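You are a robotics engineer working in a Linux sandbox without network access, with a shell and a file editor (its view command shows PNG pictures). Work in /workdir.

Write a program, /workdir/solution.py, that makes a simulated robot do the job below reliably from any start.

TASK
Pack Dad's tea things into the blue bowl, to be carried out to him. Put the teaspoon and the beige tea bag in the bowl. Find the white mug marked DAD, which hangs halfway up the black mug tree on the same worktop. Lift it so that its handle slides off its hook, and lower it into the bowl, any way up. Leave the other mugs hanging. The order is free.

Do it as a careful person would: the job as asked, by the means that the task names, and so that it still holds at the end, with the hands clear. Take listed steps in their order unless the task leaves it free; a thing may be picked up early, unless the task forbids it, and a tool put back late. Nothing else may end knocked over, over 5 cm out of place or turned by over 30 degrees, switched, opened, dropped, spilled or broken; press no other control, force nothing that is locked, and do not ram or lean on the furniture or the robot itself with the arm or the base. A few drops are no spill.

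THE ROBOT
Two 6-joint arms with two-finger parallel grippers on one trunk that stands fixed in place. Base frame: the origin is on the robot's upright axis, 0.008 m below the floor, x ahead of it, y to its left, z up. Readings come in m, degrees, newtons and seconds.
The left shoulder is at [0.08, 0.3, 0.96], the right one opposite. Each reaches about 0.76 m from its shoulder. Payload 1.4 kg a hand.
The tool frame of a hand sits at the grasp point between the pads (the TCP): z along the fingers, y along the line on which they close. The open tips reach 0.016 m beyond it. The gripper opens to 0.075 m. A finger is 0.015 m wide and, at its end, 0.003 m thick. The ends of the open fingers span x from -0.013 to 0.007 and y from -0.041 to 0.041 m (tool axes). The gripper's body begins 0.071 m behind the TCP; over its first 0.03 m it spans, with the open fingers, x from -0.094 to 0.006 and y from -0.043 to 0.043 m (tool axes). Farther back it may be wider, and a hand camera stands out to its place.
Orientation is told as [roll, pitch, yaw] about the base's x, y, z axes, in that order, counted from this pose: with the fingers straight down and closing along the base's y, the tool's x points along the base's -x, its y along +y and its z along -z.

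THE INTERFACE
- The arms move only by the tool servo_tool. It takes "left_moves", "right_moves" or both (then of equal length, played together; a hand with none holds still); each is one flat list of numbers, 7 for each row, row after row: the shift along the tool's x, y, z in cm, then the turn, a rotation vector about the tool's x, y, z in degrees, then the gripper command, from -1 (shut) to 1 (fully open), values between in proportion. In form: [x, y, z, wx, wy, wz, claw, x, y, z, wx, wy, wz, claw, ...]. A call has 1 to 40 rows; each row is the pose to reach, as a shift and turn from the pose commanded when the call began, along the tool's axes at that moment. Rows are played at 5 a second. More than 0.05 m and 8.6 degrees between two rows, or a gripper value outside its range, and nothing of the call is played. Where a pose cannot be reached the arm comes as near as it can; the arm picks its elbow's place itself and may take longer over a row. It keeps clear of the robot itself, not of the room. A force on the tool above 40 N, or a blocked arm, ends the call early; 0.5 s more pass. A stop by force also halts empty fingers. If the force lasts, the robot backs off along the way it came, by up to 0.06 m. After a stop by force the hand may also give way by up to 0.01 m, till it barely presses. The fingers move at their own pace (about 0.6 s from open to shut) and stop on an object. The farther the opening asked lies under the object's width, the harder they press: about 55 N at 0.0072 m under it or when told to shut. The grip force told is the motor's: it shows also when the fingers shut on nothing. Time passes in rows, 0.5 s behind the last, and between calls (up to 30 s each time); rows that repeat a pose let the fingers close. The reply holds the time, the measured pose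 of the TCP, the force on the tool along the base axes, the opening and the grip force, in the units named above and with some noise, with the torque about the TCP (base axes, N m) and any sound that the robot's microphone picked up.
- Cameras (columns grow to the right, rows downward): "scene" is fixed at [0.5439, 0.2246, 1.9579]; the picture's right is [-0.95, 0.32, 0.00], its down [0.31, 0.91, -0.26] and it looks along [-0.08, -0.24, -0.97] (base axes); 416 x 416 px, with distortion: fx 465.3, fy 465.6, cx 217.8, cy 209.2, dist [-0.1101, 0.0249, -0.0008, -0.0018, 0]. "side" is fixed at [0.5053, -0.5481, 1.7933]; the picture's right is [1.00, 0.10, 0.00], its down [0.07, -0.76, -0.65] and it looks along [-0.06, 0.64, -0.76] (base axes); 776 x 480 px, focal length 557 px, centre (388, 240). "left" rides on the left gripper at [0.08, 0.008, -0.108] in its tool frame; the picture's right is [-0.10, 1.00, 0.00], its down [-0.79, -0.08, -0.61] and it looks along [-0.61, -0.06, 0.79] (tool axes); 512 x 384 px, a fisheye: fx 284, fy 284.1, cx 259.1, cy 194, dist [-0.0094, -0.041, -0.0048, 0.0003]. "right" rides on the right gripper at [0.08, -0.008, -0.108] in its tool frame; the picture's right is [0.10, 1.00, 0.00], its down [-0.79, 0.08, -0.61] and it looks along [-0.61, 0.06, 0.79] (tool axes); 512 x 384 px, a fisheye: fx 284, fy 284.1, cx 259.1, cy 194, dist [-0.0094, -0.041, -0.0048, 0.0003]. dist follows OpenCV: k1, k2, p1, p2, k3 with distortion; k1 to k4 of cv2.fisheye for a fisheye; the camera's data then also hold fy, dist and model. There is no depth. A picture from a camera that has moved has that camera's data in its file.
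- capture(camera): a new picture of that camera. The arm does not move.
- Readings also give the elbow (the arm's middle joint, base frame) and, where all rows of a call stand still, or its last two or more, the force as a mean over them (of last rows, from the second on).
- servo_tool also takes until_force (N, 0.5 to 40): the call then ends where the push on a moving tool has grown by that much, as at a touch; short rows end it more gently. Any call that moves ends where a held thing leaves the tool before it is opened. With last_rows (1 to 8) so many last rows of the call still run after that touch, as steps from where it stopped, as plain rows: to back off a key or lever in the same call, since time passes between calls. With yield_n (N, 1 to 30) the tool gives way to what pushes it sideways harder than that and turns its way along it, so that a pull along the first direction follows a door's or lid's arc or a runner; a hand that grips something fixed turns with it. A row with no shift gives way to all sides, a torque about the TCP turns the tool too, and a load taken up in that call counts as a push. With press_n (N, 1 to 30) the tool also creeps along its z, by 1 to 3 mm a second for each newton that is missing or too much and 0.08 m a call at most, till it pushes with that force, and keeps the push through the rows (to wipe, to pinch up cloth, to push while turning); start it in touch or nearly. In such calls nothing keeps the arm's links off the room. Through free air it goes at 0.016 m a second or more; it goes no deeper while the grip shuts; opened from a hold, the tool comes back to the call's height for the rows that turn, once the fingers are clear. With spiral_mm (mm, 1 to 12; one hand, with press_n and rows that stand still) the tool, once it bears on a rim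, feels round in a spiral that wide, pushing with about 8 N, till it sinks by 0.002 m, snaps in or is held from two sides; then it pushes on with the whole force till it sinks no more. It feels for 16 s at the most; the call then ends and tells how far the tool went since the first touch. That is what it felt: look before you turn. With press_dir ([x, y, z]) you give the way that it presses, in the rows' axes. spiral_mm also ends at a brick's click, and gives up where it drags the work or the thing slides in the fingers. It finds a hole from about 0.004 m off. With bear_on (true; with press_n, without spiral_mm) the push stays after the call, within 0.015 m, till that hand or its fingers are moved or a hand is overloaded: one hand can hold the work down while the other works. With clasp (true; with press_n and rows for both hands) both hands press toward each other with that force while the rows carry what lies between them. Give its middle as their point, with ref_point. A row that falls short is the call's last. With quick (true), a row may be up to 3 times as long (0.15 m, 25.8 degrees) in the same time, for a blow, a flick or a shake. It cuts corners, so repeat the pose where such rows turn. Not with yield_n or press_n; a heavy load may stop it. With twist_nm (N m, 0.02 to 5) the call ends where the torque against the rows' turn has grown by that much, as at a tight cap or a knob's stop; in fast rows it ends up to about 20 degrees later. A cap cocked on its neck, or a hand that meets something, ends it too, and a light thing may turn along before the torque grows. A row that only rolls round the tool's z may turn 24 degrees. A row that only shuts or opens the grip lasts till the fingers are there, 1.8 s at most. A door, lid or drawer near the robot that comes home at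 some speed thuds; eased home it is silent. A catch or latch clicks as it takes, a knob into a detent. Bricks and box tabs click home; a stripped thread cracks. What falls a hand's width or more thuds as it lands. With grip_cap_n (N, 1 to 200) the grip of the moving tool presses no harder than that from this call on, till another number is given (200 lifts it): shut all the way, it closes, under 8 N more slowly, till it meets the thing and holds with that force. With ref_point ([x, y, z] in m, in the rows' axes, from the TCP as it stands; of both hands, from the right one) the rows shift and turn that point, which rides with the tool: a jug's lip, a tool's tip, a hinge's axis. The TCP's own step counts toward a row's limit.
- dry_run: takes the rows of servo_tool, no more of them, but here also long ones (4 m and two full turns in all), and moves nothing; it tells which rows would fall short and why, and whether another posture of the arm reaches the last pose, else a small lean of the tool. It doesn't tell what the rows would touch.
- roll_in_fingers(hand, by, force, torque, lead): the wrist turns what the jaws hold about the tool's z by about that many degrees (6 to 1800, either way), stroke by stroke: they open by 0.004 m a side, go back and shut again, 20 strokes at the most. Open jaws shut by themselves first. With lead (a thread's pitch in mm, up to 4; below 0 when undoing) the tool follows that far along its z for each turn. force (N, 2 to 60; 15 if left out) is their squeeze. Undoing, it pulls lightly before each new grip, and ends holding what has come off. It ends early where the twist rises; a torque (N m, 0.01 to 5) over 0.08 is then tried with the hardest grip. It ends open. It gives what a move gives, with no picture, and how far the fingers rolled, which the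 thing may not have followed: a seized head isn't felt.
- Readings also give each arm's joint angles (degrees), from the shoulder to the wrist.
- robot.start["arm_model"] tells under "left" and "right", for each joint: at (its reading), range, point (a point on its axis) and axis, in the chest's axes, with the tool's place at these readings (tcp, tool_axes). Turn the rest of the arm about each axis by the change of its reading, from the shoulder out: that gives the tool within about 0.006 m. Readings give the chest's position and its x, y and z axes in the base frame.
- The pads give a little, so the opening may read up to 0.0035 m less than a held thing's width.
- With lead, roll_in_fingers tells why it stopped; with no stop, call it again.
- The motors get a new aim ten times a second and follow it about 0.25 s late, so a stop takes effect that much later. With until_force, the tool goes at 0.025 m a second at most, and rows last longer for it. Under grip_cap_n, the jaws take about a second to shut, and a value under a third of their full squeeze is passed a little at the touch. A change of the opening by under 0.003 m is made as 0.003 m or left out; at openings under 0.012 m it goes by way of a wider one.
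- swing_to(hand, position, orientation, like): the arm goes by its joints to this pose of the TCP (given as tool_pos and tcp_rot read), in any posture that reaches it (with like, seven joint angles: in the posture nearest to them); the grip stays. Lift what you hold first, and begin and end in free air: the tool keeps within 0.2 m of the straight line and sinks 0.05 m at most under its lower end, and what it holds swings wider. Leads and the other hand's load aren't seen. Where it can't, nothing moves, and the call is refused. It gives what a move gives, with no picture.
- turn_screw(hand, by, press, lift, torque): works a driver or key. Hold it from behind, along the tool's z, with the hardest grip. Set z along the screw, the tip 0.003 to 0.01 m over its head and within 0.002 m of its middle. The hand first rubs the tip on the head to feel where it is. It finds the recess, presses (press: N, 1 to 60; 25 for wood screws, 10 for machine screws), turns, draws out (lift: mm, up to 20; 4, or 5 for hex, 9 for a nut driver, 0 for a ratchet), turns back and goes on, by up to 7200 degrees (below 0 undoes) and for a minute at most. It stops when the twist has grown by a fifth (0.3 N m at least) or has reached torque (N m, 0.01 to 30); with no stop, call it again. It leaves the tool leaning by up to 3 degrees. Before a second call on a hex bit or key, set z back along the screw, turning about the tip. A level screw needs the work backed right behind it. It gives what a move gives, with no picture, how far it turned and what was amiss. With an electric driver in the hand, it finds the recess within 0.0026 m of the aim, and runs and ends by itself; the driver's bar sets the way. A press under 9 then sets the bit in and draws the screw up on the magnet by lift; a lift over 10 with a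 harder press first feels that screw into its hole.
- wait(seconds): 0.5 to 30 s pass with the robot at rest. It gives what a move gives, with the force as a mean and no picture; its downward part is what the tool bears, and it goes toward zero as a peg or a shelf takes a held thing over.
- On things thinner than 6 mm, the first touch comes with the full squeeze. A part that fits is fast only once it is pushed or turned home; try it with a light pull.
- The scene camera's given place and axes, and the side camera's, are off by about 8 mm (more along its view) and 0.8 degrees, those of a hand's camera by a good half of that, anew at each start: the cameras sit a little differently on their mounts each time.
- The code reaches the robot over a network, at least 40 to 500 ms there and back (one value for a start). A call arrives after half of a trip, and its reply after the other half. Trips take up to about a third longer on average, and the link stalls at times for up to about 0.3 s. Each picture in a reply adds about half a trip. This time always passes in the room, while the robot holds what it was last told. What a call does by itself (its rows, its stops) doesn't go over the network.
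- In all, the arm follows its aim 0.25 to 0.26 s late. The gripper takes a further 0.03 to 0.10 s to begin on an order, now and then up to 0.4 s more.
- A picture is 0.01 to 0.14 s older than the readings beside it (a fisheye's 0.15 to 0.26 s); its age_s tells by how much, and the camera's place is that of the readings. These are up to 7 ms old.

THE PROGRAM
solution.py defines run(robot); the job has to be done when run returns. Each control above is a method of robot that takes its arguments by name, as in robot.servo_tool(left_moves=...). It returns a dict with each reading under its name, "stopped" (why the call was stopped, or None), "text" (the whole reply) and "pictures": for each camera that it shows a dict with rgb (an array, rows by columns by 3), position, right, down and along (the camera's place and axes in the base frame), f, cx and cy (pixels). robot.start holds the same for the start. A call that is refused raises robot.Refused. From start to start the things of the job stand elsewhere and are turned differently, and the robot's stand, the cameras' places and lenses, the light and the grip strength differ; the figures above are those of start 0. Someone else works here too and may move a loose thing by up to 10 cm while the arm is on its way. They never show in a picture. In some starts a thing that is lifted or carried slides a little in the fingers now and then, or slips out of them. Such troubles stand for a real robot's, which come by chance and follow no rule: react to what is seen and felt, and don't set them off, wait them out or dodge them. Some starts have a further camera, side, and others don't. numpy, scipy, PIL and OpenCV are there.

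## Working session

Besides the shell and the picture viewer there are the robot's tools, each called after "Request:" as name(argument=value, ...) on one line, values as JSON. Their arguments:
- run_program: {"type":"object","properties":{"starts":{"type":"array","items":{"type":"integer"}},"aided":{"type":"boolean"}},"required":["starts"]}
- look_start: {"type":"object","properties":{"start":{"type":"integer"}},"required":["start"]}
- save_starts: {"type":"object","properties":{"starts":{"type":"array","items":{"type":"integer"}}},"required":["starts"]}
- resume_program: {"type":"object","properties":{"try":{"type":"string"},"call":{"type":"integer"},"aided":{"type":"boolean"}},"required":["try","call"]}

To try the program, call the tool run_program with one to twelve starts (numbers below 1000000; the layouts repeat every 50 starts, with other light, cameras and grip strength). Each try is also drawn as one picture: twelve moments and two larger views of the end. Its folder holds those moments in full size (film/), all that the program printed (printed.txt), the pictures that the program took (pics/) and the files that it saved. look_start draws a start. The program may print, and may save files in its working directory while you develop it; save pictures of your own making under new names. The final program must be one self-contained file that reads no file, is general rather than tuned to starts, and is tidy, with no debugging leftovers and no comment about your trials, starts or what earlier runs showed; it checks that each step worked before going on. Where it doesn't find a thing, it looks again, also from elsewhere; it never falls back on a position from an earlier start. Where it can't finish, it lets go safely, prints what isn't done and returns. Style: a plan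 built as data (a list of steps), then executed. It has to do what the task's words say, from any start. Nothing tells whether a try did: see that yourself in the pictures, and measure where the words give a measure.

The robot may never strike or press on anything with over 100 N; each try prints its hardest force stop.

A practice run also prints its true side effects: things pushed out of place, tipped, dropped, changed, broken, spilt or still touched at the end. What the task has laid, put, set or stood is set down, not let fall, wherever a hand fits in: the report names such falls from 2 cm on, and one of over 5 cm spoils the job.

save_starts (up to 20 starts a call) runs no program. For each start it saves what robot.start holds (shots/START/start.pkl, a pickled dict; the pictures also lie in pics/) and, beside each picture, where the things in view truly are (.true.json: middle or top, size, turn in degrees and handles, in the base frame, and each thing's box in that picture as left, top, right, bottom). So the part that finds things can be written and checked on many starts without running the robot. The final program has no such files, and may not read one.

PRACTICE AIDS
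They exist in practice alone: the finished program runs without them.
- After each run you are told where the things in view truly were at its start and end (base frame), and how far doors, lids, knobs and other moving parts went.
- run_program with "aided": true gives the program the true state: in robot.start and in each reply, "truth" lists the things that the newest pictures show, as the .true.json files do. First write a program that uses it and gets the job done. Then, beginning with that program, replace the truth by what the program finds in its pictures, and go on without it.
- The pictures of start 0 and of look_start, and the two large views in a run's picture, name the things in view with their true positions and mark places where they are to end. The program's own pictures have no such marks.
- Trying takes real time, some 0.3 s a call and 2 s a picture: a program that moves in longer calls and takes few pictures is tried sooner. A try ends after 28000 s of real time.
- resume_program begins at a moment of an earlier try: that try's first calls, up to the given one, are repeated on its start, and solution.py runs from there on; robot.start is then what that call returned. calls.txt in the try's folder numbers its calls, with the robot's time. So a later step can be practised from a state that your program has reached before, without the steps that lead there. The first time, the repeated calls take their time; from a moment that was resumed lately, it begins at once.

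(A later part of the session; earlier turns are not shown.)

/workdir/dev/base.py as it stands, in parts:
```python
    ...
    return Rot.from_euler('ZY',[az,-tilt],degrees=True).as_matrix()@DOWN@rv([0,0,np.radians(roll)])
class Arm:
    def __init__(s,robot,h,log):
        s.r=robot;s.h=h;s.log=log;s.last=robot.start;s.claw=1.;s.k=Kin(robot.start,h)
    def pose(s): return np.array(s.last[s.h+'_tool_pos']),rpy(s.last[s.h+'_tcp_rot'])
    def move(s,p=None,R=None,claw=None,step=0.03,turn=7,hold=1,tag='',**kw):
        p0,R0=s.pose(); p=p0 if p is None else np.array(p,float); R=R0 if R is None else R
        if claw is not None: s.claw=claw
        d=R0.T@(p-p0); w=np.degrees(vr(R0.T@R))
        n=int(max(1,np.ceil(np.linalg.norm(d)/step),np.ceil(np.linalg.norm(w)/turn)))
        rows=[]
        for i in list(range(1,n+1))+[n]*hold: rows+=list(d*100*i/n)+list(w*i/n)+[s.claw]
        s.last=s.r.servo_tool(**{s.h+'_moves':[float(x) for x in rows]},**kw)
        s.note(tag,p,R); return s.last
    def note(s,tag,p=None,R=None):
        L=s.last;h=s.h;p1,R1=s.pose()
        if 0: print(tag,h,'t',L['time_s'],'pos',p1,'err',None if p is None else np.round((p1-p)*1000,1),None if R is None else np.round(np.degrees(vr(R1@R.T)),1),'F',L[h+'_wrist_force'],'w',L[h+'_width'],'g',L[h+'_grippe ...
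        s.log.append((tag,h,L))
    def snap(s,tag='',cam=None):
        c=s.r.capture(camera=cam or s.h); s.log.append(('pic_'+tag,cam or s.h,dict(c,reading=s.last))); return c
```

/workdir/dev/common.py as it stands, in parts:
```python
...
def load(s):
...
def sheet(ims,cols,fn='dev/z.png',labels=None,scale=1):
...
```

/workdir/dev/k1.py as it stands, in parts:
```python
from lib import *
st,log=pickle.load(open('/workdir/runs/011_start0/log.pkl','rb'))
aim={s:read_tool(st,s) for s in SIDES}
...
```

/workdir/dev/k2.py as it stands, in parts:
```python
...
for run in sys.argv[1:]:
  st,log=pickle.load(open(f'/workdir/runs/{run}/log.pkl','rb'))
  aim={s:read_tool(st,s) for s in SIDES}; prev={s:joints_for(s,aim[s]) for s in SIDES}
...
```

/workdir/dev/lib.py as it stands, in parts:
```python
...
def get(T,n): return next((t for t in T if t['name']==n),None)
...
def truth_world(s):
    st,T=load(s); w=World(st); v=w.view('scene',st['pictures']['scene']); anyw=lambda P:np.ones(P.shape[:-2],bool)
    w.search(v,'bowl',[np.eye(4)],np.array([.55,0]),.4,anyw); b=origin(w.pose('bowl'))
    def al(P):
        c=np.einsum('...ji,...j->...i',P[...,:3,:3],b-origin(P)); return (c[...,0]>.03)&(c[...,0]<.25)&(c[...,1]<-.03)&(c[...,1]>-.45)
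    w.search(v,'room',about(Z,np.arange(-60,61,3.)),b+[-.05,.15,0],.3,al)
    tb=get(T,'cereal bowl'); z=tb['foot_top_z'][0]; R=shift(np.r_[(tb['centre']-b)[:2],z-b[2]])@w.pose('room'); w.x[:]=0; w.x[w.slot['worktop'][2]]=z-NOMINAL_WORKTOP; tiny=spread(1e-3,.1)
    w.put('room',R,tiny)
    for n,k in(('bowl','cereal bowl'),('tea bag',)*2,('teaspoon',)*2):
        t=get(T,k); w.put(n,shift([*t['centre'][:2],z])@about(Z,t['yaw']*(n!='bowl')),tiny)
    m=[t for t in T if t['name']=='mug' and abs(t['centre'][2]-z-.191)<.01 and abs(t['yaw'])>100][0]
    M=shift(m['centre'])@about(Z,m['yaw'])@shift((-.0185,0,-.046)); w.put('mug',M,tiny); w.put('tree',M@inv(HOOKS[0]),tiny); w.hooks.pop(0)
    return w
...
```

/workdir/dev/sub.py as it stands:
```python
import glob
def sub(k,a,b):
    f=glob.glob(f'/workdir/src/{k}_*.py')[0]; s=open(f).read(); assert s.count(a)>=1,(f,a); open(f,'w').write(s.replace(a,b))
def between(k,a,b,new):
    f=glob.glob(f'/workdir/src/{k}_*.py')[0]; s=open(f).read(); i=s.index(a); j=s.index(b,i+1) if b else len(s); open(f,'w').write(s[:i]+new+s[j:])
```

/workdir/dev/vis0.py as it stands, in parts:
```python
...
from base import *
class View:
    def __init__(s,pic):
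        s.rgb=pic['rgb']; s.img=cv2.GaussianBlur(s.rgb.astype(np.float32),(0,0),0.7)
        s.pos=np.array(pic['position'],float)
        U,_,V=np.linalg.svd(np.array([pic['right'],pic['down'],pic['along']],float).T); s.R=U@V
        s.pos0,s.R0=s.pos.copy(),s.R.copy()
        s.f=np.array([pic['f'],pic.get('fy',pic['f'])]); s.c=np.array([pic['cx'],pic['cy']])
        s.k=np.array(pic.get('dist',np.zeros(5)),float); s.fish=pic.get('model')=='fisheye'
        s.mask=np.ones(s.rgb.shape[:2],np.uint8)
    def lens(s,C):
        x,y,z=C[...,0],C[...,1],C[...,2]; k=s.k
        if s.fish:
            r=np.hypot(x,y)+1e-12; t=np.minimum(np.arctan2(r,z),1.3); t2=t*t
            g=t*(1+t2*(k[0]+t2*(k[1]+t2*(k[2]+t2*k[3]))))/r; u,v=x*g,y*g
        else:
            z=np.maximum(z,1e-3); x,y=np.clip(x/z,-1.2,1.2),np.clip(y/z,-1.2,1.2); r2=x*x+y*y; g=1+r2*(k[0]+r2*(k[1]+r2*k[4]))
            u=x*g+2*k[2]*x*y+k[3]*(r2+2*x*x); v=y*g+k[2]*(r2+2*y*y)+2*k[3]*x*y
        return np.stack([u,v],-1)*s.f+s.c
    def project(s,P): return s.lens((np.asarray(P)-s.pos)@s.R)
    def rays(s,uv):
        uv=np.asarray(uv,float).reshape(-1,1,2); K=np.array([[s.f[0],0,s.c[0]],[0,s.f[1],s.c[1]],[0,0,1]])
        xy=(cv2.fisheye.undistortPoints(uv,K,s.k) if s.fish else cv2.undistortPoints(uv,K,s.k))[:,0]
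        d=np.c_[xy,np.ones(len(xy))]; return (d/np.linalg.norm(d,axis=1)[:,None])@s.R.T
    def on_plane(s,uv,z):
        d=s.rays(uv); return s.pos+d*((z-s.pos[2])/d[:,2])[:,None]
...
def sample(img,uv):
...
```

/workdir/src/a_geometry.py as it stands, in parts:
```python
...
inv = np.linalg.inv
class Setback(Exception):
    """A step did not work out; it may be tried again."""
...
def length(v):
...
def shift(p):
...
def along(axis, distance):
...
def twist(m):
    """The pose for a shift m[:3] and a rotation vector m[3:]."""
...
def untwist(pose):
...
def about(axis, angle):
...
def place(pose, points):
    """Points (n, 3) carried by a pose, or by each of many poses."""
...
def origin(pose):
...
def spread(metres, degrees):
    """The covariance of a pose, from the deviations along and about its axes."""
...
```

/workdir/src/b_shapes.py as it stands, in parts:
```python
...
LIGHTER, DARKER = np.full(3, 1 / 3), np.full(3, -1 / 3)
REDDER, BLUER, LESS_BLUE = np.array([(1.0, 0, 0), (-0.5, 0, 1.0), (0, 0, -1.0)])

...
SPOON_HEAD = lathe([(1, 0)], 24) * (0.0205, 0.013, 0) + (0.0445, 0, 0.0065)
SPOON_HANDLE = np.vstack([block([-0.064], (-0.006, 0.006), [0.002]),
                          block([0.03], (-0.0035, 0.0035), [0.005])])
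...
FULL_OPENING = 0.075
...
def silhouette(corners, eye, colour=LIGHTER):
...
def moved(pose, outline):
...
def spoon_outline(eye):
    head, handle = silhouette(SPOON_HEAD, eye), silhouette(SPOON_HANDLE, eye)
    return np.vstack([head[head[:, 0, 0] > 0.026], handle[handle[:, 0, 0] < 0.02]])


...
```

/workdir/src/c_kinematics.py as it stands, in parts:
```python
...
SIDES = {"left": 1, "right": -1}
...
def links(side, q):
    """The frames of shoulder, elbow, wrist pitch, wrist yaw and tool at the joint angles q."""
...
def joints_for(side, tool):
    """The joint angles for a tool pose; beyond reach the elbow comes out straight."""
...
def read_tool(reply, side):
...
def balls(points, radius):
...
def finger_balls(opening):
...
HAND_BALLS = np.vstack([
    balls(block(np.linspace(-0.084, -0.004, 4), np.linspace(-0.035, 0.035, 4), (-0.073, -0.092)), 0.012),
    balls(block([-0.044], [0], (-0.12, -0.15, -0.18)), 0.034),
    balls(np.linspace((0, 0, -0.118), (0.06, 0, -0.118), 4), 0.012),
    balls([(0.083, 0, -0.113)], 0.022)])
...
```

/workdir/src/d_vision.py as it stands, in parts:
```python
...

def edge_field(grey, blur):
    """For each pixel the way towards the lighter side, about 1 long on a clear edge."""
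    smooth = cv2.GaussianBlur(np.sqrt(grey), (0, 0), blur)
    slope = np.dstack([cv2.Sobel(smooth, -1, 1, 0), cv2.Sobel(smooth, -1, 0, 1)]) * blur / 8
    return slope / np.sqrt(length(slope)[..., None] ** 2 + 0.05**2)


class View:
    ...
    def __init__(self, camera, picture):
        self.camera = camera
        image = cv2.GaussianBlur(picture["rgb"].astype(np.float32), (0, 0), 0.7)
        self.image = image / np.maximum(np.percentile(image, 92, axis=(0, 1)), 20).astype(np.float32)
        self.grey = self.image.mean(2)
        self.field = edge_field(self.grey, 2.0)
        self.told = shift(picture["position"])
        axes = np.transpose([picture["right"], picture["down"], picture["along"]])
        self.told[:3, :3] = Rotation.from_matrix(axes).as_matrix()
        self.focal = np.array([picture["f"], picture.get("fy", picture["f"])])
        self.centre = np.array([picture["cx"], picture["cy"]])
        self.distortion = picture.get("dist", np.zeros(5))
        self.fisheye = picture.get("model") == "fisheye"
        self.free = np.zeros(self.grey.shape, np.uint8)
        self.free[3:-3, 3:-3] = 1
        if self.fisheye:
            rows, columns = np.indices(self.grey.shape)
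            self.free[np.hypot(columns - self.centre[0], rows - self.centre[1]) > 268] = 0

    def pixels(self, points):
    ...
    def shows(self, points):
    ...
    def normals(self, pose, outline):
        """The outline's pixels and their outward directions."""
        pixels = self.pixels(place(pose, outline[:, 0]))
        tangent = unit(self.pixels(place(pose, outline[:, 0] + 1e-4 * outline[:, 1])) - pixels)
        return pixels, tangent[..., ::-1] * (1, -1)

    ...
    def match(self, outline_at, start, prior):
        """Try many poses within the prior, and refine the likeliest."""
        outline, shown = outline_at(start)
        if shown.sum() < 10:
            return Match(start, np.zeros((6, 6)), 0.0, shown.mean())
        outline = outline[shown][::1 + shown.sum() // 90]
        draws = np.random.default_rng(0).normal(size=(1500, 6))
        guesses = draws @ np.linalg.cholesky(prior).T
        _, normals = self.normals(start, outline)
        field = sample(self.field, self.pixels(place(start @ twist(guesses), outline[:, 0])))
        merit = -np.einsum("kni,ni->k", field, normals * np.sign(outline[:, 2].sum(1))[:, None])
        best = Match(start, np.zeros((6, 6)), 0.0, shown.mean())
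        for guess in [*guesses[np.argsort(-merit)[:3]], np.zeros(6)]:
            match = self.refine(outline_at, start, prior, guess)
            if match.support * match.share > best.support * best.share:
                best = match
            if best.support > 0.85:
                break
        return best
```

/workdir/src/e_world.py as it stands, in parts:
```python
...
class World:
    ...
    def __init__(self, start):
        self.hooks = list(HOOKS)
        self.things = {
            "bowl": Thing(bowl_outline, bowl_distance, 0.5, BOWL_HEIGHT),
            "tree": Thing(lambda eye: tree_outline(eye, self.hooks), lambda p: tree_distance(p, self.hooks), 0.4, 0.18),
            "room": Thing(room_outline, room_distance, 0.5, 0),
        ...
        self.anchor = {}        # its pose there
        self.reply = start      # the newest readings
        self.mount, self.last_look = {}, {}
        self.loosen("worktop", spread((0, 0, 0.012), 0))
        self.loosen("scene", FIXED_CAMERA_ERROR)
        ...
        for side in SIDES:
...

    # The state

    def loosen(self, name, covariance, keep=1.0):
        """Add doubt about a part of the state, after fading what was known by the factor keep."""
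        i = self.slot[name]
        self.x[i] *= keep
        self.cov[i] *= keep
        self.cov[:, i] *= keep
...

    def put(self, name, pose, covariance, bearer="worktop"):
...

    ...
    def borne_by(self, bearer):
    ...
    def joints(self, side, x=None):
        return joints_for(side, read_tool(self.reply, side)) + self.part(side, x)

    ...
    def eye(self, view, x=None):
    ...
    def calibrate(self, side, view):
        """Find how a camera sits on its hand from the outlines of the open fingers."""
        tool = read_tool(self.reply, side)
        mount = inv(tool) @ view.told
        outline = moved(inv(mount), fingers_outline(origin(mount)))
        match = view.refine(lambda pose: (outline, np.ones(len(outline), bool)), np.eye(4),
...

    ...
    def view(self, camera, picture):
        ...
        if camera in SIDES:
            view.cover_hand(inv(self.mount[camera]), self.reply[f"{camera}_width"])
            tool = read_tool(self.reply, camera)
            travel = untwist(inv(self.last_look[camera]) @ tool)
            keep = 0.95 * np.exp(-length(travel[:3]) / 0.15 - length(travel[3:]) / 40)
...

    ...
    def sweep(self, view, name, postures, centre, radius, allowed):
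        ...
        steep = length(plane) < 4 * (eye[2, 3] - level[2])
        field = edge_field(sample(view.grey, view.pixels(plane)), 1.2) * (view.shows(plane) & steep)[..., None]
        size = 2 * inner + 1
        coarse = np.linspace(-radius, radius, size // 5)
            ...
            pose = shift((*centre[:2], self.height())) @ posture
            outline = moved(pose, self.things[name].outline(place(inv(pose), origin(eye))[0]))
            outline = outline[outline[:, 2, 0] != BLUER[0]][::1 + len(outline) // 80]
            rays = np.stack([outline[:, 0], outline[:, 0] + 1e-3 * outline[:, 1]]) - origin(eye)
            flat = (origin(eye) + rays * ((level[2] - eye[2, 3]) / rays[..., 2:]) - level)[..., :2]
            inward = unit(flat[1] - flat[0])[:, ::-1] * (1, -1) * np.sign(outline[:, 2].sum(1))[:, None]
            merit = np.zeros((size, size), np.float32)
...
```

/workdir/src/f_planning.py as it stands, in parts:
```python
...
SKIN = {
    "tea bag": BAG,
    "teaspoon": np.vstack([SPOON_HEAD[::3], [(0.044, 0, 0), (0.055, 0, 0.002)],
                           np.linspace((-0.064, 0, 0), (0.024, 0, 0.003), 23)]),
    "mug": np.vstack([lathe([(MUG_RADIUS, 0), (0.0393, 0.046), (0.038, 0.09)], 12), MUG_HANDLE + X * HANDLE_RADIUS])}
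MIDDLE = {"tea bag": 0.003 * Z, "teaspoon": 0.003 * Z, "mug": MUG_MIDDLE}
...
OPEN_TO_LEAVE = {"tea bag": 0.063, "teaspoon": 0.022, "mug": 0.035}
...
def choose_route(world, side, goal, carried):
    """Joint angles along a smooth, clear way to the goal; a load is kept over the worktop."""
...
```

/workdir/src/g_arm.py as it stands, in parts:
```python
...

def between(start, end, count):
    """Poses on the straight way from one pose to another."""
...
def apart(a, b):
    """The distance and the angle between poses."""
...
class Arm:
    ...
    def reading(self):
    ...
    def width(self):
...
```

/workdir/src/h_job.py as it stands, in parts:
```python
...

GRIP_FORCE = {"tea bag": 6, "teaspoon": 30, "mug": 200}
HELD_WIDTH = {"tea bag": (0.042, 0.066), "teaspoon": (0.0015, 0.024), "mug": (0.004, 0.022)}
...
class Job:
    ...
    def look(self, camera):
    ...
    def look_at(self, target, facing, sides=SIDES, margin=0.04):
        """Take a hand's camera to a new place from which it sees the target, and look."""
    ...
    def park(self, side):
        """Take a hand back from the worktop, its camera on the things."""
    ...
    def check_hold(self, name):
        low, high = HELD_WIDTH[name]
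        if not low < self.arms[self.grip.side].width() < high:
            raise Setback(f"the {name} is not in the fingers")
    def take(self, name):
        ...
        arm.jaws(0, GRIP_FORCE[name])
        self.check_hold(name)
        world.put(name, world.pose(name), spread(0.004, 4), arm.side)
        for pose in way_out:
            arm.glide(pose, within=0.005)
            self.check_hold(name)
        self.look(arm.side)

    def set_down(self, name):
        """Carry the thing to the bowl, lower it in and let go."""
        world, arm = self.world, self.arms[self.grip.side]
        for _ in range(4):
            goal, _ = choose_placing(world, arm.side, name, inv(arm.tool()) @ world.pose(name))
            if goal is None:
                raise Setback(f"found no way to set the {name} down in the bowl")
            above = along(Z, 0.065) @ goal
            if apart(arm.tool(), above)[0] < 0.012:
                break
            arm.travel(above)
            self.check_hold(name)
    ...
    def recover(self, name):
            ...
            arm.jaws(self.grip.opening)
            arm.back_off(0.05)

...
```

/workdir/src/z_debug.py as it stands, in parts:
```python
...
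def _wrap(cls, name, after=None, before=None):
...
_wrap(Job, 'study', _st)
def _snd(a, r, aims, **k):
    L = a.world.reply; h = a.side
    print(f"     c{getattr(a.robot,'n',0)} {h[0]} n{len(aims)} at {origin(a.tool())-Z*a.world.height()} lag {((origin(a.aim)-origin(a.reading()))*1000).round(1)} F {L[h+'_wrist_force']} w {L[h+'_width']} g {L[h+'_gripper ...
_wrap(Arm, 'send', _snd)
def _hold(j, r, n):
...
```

```bash
cd /workdir/dev && cat > k4.py <<'E'
from lib import *
ims=[]
for run,ns in (('010_start0',(3,5,31,39,42,45)),('011_start0',(3,5,10))):
  st,log=pickle.load(open(f'/workdir/runs/{run}/log.pkl','rb'))
  for n in ns:
    k,kw,L=log[n-1]; c=kw['camera']; v=View(c,L['pictures'][c]); t=get(L['truth'],'teaspoon')
    P=inv(v.told)@shift([*t['centre'][:2],t['foot_top_z'][0]])@about(Z,t['yaw'])
    def oa(p):
        o=spoon_outline(origin(inv(p))); return o,v.shows(place(p,o[:,0]))
    m=v.match(oa,P,spread((.025,.025,.005),(1,1,5)))
    px=v.pixels(place(m.pose,oa(m.pose)[0][:,0])); c0=px.mean(0); z=min(8,420/np.ptp(px,axis=0).max())
    M=np.array([[z,0,256-z*c0[0]],[0,z,256-z*c0[1]]]); im=cv2.warpAffine(L['pictures'][c]['rgb'],M,(512,512),flags=cv2.INTER_CUBIC)
    for q in px: cv2.circle(im,tuple(np.round(M@np.r_[q,1]).astype(int).tolist()),1,(255,0,0),-1)
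    cv2.putText(im,f'{n} {m.support:.2f} z{z:.1f}',(4,20),0,.6,(255,255,0),2); ims.append(im)
sheet(ims,3,'dev/z.jpg')
E
python3 k4.py
```

```text
(no output)
```

View /workdir/dev/z.jpg

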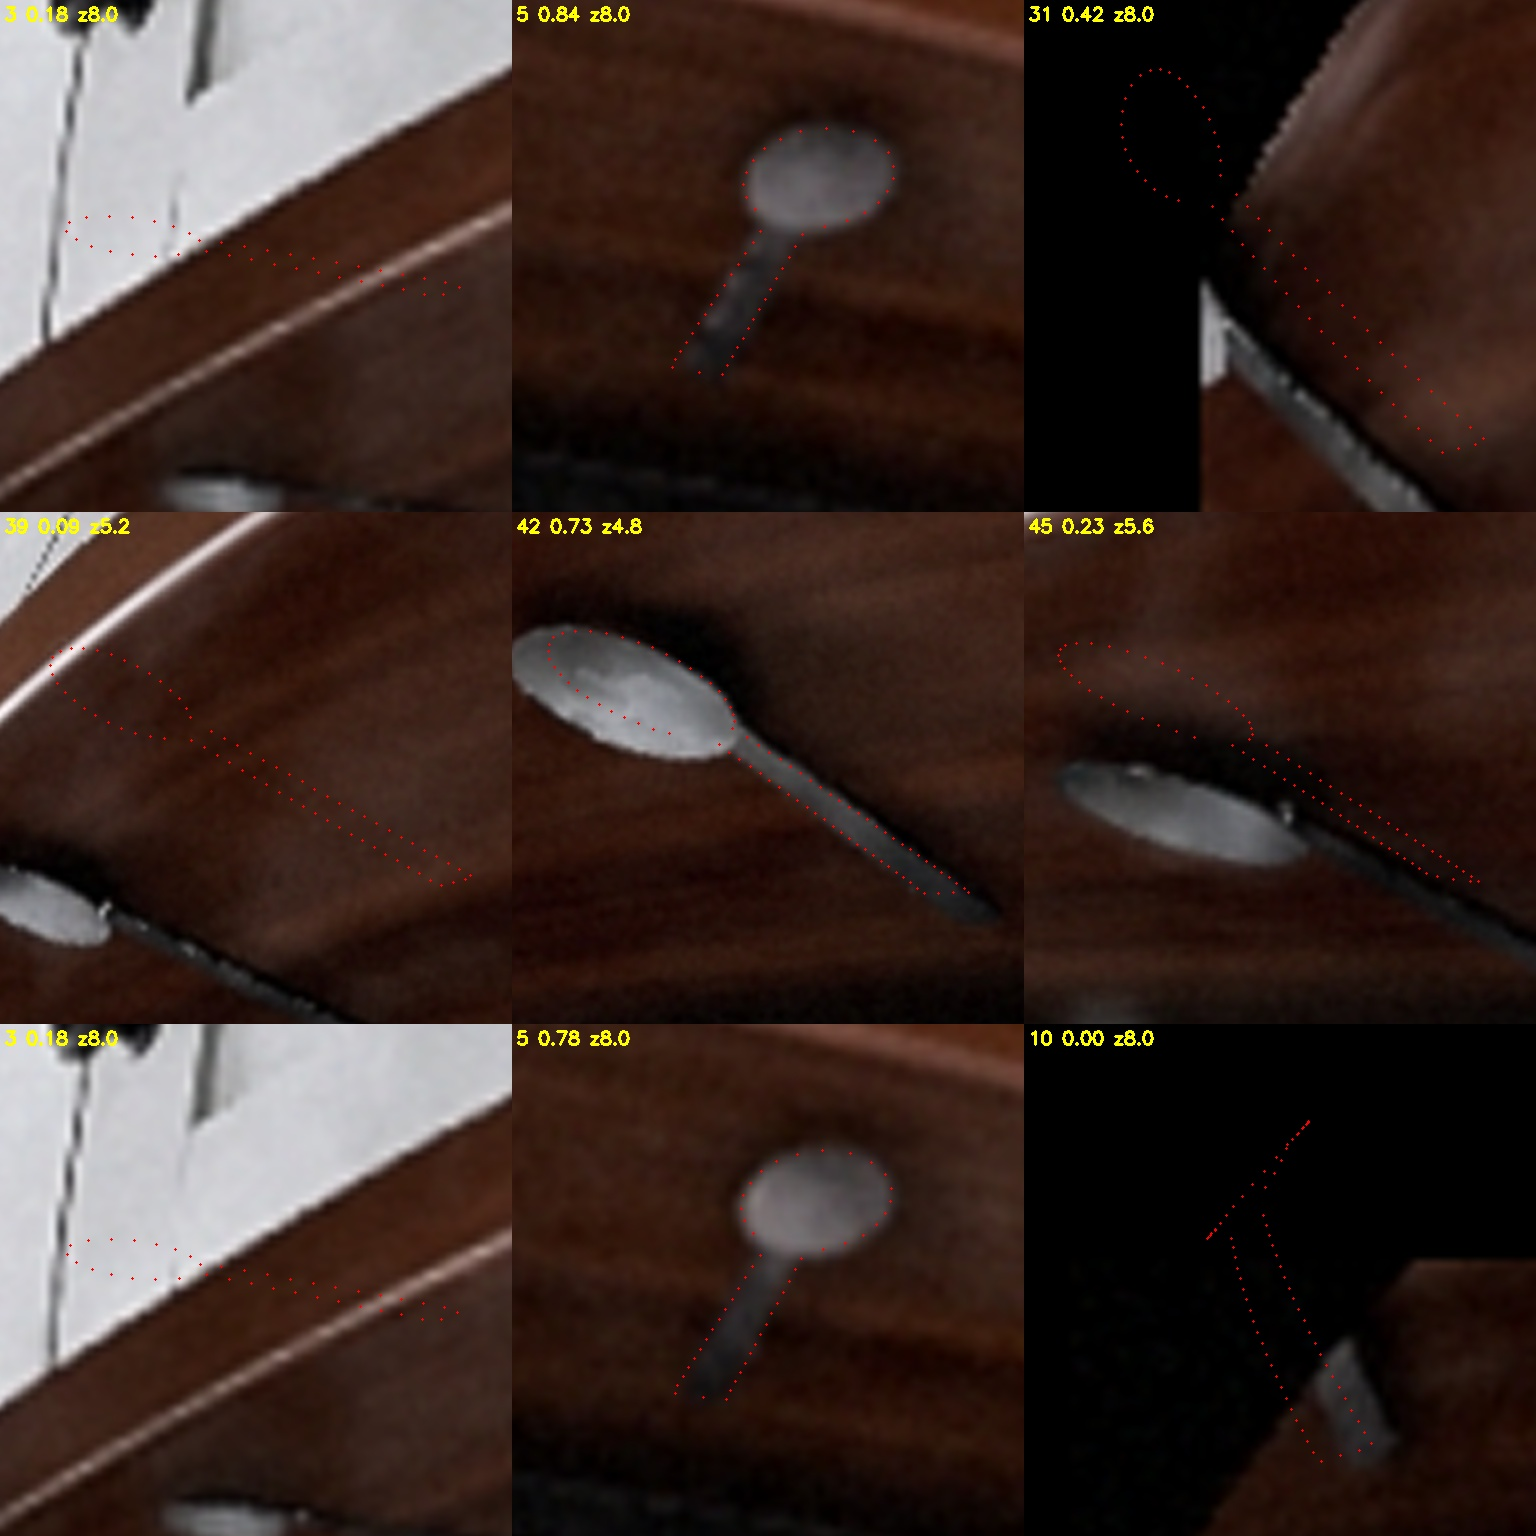

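```bash
cd /workdir/dev && cat > e1.py <<'E'
from sub import *
# ---- vision
sub('b','''REDDER, BLUER, LESS_BLUE = np.array([(1.0, 0, 0), (-0.5, 0, 1.0), (0, 0, -1.0)])''',
 '''REDDER, BLUER, LESS_BLUE, GREYER = np.array([(1.0, 0, 0), (-0.5, 0, 1.0), (0, 0, -1.0), (-0.8, 0.3, 1.0)])''')
sub('b','silhouette(SPOON_HEAD, eye), silhouette(SPOON_HANDLE, eye)','silhouette(SPOON_HEAD, eye, GREYER), silhouette(SPOON_HANDLE, eye, GREYER)')
between('d','def edge_field','class View','''def edge_field(image, colour, blur):
    """For each pixel the way towards more of a colour mix, about 1 long on a clear edge."""
    smooth = cv2.GaussianBlur(np.sqrt(image) @ colour.astype(np.float32), (0, 0), blur)
    slope = np.dstack([cv2.Sobel(smooth, -1, 1, 0), cv2.Sobel(smooth, -1, 0, 1)]) * blur / 8
    return slope / np.sqrt(length(slope)[..., None] ** 2 + 0.05**2)


def sketch(outline):
    """A few samples of an outline, all of one colour mix."""
    outline = outline[(outline[:, 2] == outline[0, 2]).all(1)]
    return outline[::1 + len(outline) // 90]


''')
sub('d','        self.field = edge_field(self.grey, 2.0)\n','')
sub('d','outline = outline[shown][::1 + shown.sum() // 90]','outline = sketch(outline[shown])')
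sub('d','''        field = sample(self.field, self.pixels(place(start @ twist(guesses), outline[:, 0])))
        merit = -np.einsum("kni,ni->k", field, normals * np.sign(outline[:, 2].sum(1))[:, None])
''','''        pixels = self.pixels(place(start @ twist(guesses), outline[:, 0]))
        merit = -np.einsum("kni,ni->k", sample(edge_field(self.image, outline[0, 2], 2.0), pixels), normals)
''')
sub('e','''        field = edge_field(sample(view.grey, view.pixels(plane)), 1.2) * (view.shows(plane) & steep)[..., None]
''','''        colour = self.things[name].outline(Z)[0, 2]
        field = edge_field(sample(view.image, view.pixels(plane)), colour, 1.2) * (view.shows(plane) & steep)[..., None]
''')
sub('e','''            outline = moved(pose, self.things[name].outline(place(inv(pose), origin(eye))[0]))
            outline = outline[outline[:, 2, 0] != BLUER[0]][::1 + len(outline) // 80]
''','''            outline = sketch(moved(pose, self.things[name].outline(place(inv(pose), origin(eye))[0])))
''')
sub('e',' * (1, -1) * np.sign(outline[:, 2].sum(1))[:, None]',' * (1, -1)')
# ---- readings
sub('e','''        self.reply = start      # the newest readings
        self.mount, self.last_look = {}, {}
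''','''        self.reading, self.width, self.told_mount, self.mount, self.last_look = {}, {}, {}, {}, {}
        self.note(start)
''')
sub('e','''    # The state

''','''    # The state

    def note(self, reply):
        for side in SIDES:
            self.reading[side], self.width[side] = read_tool(reply, side), reply[f"{side}_width"]

''')
sub('e','joints_for(side, read_tool(self.reply, side))','joints_for(side, self.reading[side])')
sub('e','''        tool = read_tool(self.reply, side)
        mount = inv(tool) @ view.told
''','''        tool = self.reading[side]
        mount = self.told_mount[side] = inv(tool) @ view.told
''')
sub('e','''self.reply[f"{camera}_width"])
            tool = read_tool(self.reply, camera)
''','''self.width[camera])
            tool = self.reading[camera] = view.told @ inv(self.told_mount[camera])
''')
between('g','class Arm',None,'''class Arm:
    """Moves one arm to true poses, making up for its joints' errors, friction and sag."""

    def __init__(self, robot, world, side):
        self.robot, self.world, self.side = robot, world, side
        self.aim = world.reading[side]
        self.opening = FULL_OPENING
        self.sense = np.zeros(6)                # which way each joint last went
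        self.friction, self.bias = FRICTION, np.zeros(6)
        self.weight, self.weight_at = 0.0, np.zeros(3)

    def tool(self):
        return self.world.tool(self.side)

    def as_read(self, tool):
        """What the joints would read with the tool truly at this pose."""
        play = twist(self.world.part(self.side + " play"))
        return joints_for(self.side, tool @ inv(play)) - self.world.part(self.side)

    def sag(self, q):
        """By how much each joint gives way under a load of one newton."""
        tools = links(self.side, q[:, None] + 0.01 * np.eye(7, 6, -1))[-1]
        heights = place(tools, self.weight_at[None])[..., 0, 2]
        return (heights[:, 1:] - heights[:, :1]) / np.radians(0.01) / STIFFNESS

    def send(self, aims, **options):
        for part in np.array_split(aims, len(aims) // 31 + 1):
            moves = untwist(inv(self.aim) @ part) * (100, 100, 100, 1, 1, 1)
            rows = np.c_[moves, np.full(len(part), 2 * self.opening / FULL_OPENING - 1)]
            try:
                reply = self.robot.servo_tool(**{f"{self.side}_moves": rows.ravel().tolist()}, **options)
            except self.robot.Refused as refusal:
                raise Setback(f"the move was refused: {refusal}") from None
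            self.world.note(reply)
            self.aim = self.world.reading[self.side] if reply["stopped"] else part[-1]
            if reply["stopped"]:
                raise Setback(reply["stopped"])

    def follow(self, tools, weight=None):
        """Go on from the first pose through the others, a row each, and take up or shed weight."""
        q = self.as_read(tools)
        senses = [self.sense]
        for turn in np.diff(q, axis=0):
            senses.append(np.clip(senses[-1] + turn / 0.1, -1, 1))
        weights = np.linspace(self.weight, self.weight if weight is None else weight, len(q))
        self.sense, self.weight = senses[-1], weights[-1]
        aims = [self.aim]
        for aim in links(self.side, q + self.bias + senses * self.friction + weights[:, None] * self.sag(q))[-1][1:]:
            distance, angle = apart(aims[-1], aim)
            aims.extend(between(aims[-1], aim, 2 + int(max(distance / 0.045, angle / 8)))[1:])
        self.send(np.array(aims[1:] + aims[-1:]))
        if apart(self.tool(), tools[-1])[0] > 0.035:
            raise Setback("the hand is held up")

    def play(self, path, step):
        """Go along a dense path, easing in and out."""
        distance, angle = apart(path[:-1], path[1:])
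        run = np.r_[0, np.cumsum(np.maximum(distance / step, angle / 4.5) + 1e-9)]
        s = np.linspace(0, 1, int(1.5 * run[-1]) + 2)
        chosen = np.searchsorted(run, (s - 0.5 * np.sin(2 * np.pi * s) / (2 * np.pi)) * run[-1])
        self.follow(path[np.minimum(chosen, len(path) - 1)])

    def travel(self, goal, stop_short=0.0):
        """Go through free air to a pose, or to a point of the way that much before it."""
        carried = [HAND_BALLS, finger_balls(max(self.opening, self.world.width[self.side]))]
        load = self.world.borne_by(self.side)
        carried += [balls(place(inv(self.tool()) @ self.world.pose(name), SKIN[name]), 0) for name in load]
        tools = links(self.side, choose_route(self.world, self.side, goal, np.vstack(carried)))[-1]
        tools = tools[:1 + np.argmax(apart(tools, tools[-1])[0] < stop_short + 1e-6)]
        if len(tools) > 1:
            self.play(tools, 0.022 if load else 0.032)

    def glide(self, goal, step=0.012, within=0.015):
        """Go straight to a pose, and learn from each miss until the tool is within that distance."""
        for _ in range(6):
            self.play(between(self.tool(), goal, 60), step)
            miss = self.as_read(goal) - self.as_read(self.tool())
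            self.bias = np.clip(self.bias + 0.5 * miss, -2.5, 2.5)
            self.friction = np.clip(self.friction + 0.3 * miss * self.sense, FRICTION / 2, 4 * FRICTION)
            if apart(self.tool(), goal)[0] < within:
                return
        if apart(self.tool(), goal)[0] > within + 0.005:
            raise Setback("the hand does not get to its place")

    def lower(self, goal, doubt, push):
        """Step down until the tool bears on something, expected within doubt of the goal's height."""
        step, stalled = 0.003, 0.0
        gap = self.tool()[2, 3] - goal[2, 3]
        for height in np.arange(gap, -2 * doubt - push, -step):
            self.follow(along(Z, (height, height - step)) @ goal)
            sunk = gap - (self.tool()[2, 3] - goal[2, 3])
            gap -= sunk
            stalled = stalled + step - sunk if sunk < 0.6 * step else 0.0
            if stalled > (push if gap < doubt else 2.5 * push):
                break
        return gap

    def bear(self, weight):
        """Take up or shed a load's weight without moving."""
        if weight != self.weight:
            self.bias = np.zeros(6)
            self.follow(np.array([self.tool()] * 8), weight)

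    def jaws(self, opening, force=200):
        self.opening = opening
        self.send(np.array([self.aim] * (4 if opening else 8)), grip_cap_n=force)


''')
sub('g','''def between(start''','''STIFFNESS = np.radians([80, 80, 80, 10, 10, 10])            # N m for each degree that a joint trails
FRICTION = np.array([0.17, 0.55, 0.5, 0.3, 0.3, 0.22])      # degrees that a moving joint trails


def between(start''')
# ---- job
sub('h','self.arms[self.grip.side].width()','self.world.width[self.grip.side]')
sub('h','GRIP_FORCE = ','WEIGHT = {"tea bag": 0.0, "teaspoon": 0.0, "mug": 3.0}\nGRIP_FORCE = ')
sub('h','''        for pose in way_out:
            arm.glide(pose, within=0.005)
            self.check_hold(name)
        self.look(arm.side)
''','''        arm.weight_at = place(inv(arm.tool()) @ world.pose(name), MIDDLE[name])[0]
        arm.bear(WEIGHT[name])
        for pose in way_out:
            arm.glide(pose, within=0.005)
            self.check_hold(name)
            self.look(arm.side)
''')
sub('h','''        self.check_hold(name)
        world.put(name, world.pose(name), spread(0.005, 6), "bowl")
        arm.jaws(OPEN_TO_LEAVE[name], GRIP_FORCE[name])
        arm.back_off(0.08)

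    def confirm(self, name):
        self.look(self.grip.side)
''','''        self.check_hold(name)
        arm.bear(0.0)
        world.put(name, world.pose(name), spread(0.005, 6), "bowl")
        arm.jaws(OPEN_TO_LEAVE[name], GRIP_FORCE[name])
        self.back_off(arm, 0.08)

    def back_off(self, arm, distance):
        arm.glide(shift(distance / 2 * (Z - arm.tool()[:3, 2])) @ arm.tool())

    def confirm(self, name):
        self.look(self.grip.side)
        self.park(self.grip.side)
        self.look("scene")
        self.viewpoints = []
        self.arms[self.grip.side].opening = FULL_OPENING
        self.look_at(origin(self.world.pose("bowl")) + 0.03 * Z, Z, [self.grip.side])
        self.park(self.grip.side)
''')
sub('h','arm.back_off(0.05)','self.back_off(arm, 0.05)')
sub('z',"L = a.world.reply; h = a.side","L = a.robot.log[-1][2]; h = a.side")
sub('z',"_wrap(Arm, 'send', _snd)","_wrap(Arm, 'follow', _snd)\n_wrap(Arm, 'jaws', lambda a, r, *k: _snd(a, r, [a.tool()]))")
sub('z',"def _snd(a, r, aims, **k):","def _snd(a, r, aims, *k):")
sub('z',"lag {((origin(a.aim)-origin(a.reading()))*1000).round(1)}","miss {((origin(aims[-1])-origin(a.tool()))*1000).round(1)} {apart(aims[-1],a.tool())[1]:.1f} b {a.bias[1:4].round(1)}")
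E
python3 e1.py && cd .. && ./mk && cat dev/u1.py
```

```text
from lib import *
ims=[]
for s in [int(a) for a in sys.argv[1:]]:
    st,T=load(s); t0=time.time(); w=World(st); v=w.view('scene',st['pictures']['scene'])
    anyw=lambda P:np.ones(P.shape[:-2],bool)
    ok=w.search(v,'bowl',[np.eye(4)],np.array([.55,0]),.4,anyw); t1=time.time()
    b=origin(w.pose('bowl'))
    def al(P):
        c=np.einsum('...ji,...j->...i',P[...,:3,:3],b-origin(P)); return (c[...,0]>.03)&(c[...,0]<.25)&(c[...,1]<-.03)&(c[...,1]>-.45)
    ok2=w.search(v,'room',about(Z,np.arange(-60,61,3.)),b+[-.05,.15,0],.3,al)
    R=w.pose('room'); turn=R.copy(); turn[:3,3]=0
    ok3=w.search(v,'tree',[turn],place(R,np.array([.32,-.1,0]))[0],.12,anyw)
    def free(P):
        p=origin(P)+[0,0,.012]; r=place(inv(R),p.reshape(-1,3)).reshape(p.shape)
        return (r[...,0]>0)&(r[...,1]<0)&(w.distance(p,('worktop','left','right','tea bag','teaspoon'))>.003)
    c=place(R,np.array([.12,-.3,0]))[0]
    ok4=w.search(v,'tea bag',about(Z,np.arange(0,90,15.)),c,.35,free); t2=time.time()
    ok5=w.search(v,'teaspoon',about(Z,np.arange(0,360,6.)),c,.35,free); t3=time.time()
    d=get(T,'microwave door'); out=f"{s:3d} {ok:d}{ok2:d}{ok3:d}{ok4:d}{ok5:d} t {t2-t0:.1f} {t3-t2:.1f}"
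    R=w.pose('room'); e=origin(w.pose('bowl'))-get(T,'cereal bowl')['centre']; out+=f" yaw {yaw(R):5.1f} z {1000*(w.height()-get(T,'cereal bowl')['foot_top_z'][0]):3.0f}"
    if d: out+=f" door {place(inv(R),np.array(d['pivot'])+e)[0,:2].round(3)}"
    m=[t for t in T if t['name']=='mug' and t['centre'][2]>1.07 and t['centre'][2]<1.14 and abs(t['yaw'])>90]
    if m and ok3: out+=f" tree {place(inv(R),origin(w.pose('tree')))[0,:2].round(3)} dad {((place(w.pose('tree')@HOOKS[0],np.array([.0185,0,.046]))[0]-m[0]['centre']-e)[:2]*1000).round()}"
    for n,k in(('tea bag',90),('teaspoon',360)):
        t=get(T,n)
        if n in w.anchor and t: out+=f" {n[3:]} {((origin(w.pose(n))-t['centre']-e)[:2]*1000).round()} {(yaw(w.pose(n))-t['yaw']+k/2)%k-k/2:.0f}"
    print(out,flush=True); ims.append(overlay(w,v,z=1))
sheet(ims[:20],4)
```

Request:
run_program(starts=[0], aided=true)

```text
start 0: the program ran to its end; ended at 183 s after 86 calls; force stops 0; side effects: none; picture: runs/012_start0/film.png
truly, at the start (base frame, m): teaspoon middle [0.524, -0.188, 0.921], turned -176.0 degrees; cereal bowl middle [0.52, 0.035, 0.948], turned -3.0 degrees; tea bag middle [0.577, 0.169, 0.921], turned 64.0 degrees; mug middle [0.66, 0.201, 1.108], turned 165.0 degrees; microwave stop button middle [0.616, -0.439, 0.964], slid to -0.0 (shut 0.0, open 0.002); microwave start button middle [0.616, -0.483, 0.964], slid to -0.0 (shut 0.0, open 0.002); microwave door middle [0.634, -0.221, 1.061], turned to 0.0 degrees (shut 0.0, open 100.0); microwave time dial middle [0.607, -0.461, 1.066], turned to 0.0 degrees (shut 0.0, open 330.0); mug middle [0.711, 0.256, 0.993], turned 110.0 degrees; mug middle [0.686, 0.118, 0.993], turned -130.0 degrees
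truly, at the end (base frame, m): teaspoon middle [0.524, -0.188, 0.921], turned -176.0 degrees; cereal bowl middle [0.521, 0.034, 0.948], turned -1.0 degrees; tea bag middle [0.522, 0.035, 0.928], turned 43.0 degrees; mug middle [0.512, 0.035, 0.984], turned -171.0 degrees; microwave door middle [0.634, -0.221, 1.061], turned to 0.0 degrees (shut 0.0, open 100.0); microwave time dial middle [0.607, -0.461, 1.066], turned to 0.0 degrees (shut 0.0, open 330.0); microwave stop button middle [0.616, -0.439, 0.964], slid to -0.0 (shut 0.0, open 0.002)
truly, parts that move: microwave stop button slides from 0 (shut) to 2 (open) mm: -0 at the start, -0 to -0 on the way, -0 at the end; microwave start button slides from 0 (shut) to 2 (open) mm: -0 at the start, -0 to -0 on the way, -0 at the end; microwave door turns from 0 (shut) to 100 (open) degrees: 0 at the start, 0 to 0 on the way, 0 at the end; microwave time dial turns from 0 (shut) to 330 (open) degrees: 0 at the start, 0 to 0 on the way, 0 at the end; microwave turntable turns from 0 (shut) to 90 (open) degrees: 0 at the start, 0 to 0 on the way, 0 at the end; pan cupboard door turns from 0 (shut) to 108 (open) degrees: 0 at the start, 0 to 0 on the way, 0 at the end
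l n2 at [0.463 0.031 0.129] miss [ 0.4  0.5 -0.6] 0.2 b [-0.2 -0.2  0.3] F [-0.1, -1.2, -5.2] w 0.0101 g 55.0
     c68 l n9 at [0.464 0.032 0.091] miss [-0.3 -0.5 -2.5] 0.2 b [-0.3 -0.1  0.2] F [-0.2, -1.0, -0.6] w 0.0101 g 54.7
     c69 l n2 at [0.464 0.032 0.088] miss [ 0.1 -0.8  0.2] 0.2 b [-0.2  0.   0. ] F [-0.4, -0.2, -0.3] w 0.0101 g 55.0
     c70 l n2 at [0.464 0.032 0.085] miss [-0.1 -0.5  0.6] 0.1 b [-0.2  0.   0. ] F [-0.7, 0.4, -0.2] w 0.0101 g 54.7
     c71 l n2 at [0.464 0.032 0.08 ] miss [-0.1 -0.3  1.9] 0.2 b [-0.2  0.   0. ] F [0.7, -0.4, -0.5] w 0.0101 g 55.0
     c72 l n2 at [0.464 0.032 0.078] miss [-0.2 -0.7  1.6] 0.2 b [-0.2  0.   0. ] F [-3.3, 3.3, -3.6] w 0.0101 g 54.6
     c73 l n2 at [0.464 0.031 0.076] miss [0.2 0.1 0. ] 0.1 b [-0.2  0.   0. ] F [0.1, -0.2, -0.5] w 0.0101 g 54.8
     c74 l n2 at [0.465 0.03  0.075] miss [-1.1  1.  -2. ] 0.6 b [-0.2  0.   0. ] F [-0.3, -1.4, -0.9] w 0.0101 g 55.0
     c75 l n2 at [0.466 0.03  0.075] miss [-1.9  1.  -4.2] 0.9 b [-0.2  0.   0. ] F [0.0, -2.1, 0.7] w 0.0101 g 55.2
     c76 l n2 at [0.466 0.03  0.074] miss [-2.4  1.1 -6.6] 1.3 b [-0.2  0.   0. ] F [-1.4, 0.1, 0.3] w 0.0101 g 54.8
     c77 l n8 at [0.466 0.03  0.073] miss [0.1 0.2 1.3] 0.2 b [0. 0. 0.] F [-2.3, 1.8, 1.3] w 0.0101 g 55.4
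     c78 l n1 at [0.466 0.03  0.072] miss [0. 0. 0.] 0.0 b [0. 0. 0.] F [-1.5, 1.0, 1.7] w 0.0353 g 0.0
     c79 l n10 at [0.431 0.023 0.131] miss [ 0.6 -0.2  0.4] 0.2 b [0. 0. 0.] F [1.1, 0.1, -1.4] w 0.0353 g 0.0
> confirm mug
  pic26 c80 left bowl+0.86/0.8 tree+0.62/0.6 room+1.00/0.3 mugX0.41/0.8 bag.0.00/0.0 |  bowl[-10,9,3]  bag[-19,16,18] poon[-3,9,2] mug[-7,5,13] 
     c81 l n17 at [0.262 0.245 0.2  ] miss [ 3.2 -0.5 -0.7] 0.7 b [ 0.1 -0.2  0.2] F [0.5, -1.2, 0.9] w 0.0353 g 0.0
  pic27 c82 scene bowl+0.75/1.0 tree+0.87/0.6 room+0.97/0.9 mug+0.92/1.0 bag.0.00/0.4 spoon+1.00/1.0 |  bowl[-10,9,2]  bag[-19,16,18] poon[-6,9,2] mug[-8,9,13] 
     c83 l n9 at [0.349 0.123 0.181] miss [0.8 1.4 4.2] 0.7 b [ 0.1 -0.2  0.2] F [-2.2, 1.3, -2.9] w 0.0749 g 0.1
  pic28 c84 left bowl+0.83/0.8 tree+0.80/0.7 room+1.00/0.8 mug+0.72/0.8 bag.0.00/0.0 spoon+0.90/1.0 |  bowl[-10,9,2]  bag[-19,16,18] poon[-6,9,2] mug[-8,6,1] 
     c85 l n9 at [0.261 0.246 0.2  ] miss [ 4.  -1.3 -0.7] 0.4 b [ 0.1 -0.2  0.2] F [0.7, -2.3, 4.8] w 0.0749 g 0.1
> withdraw None
  pic29 c86 scene bowl+0.75/1.0 tree+0.87/0.6 room+0.97/0.9 mug+0.93/1.0 bag.0.00/0.4 spoon+1.00/1.0 |  bowl[-10,9,2]  bag[-19,16,18] poon[-6,9,2] mug[-8,6,2] 
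 END
```

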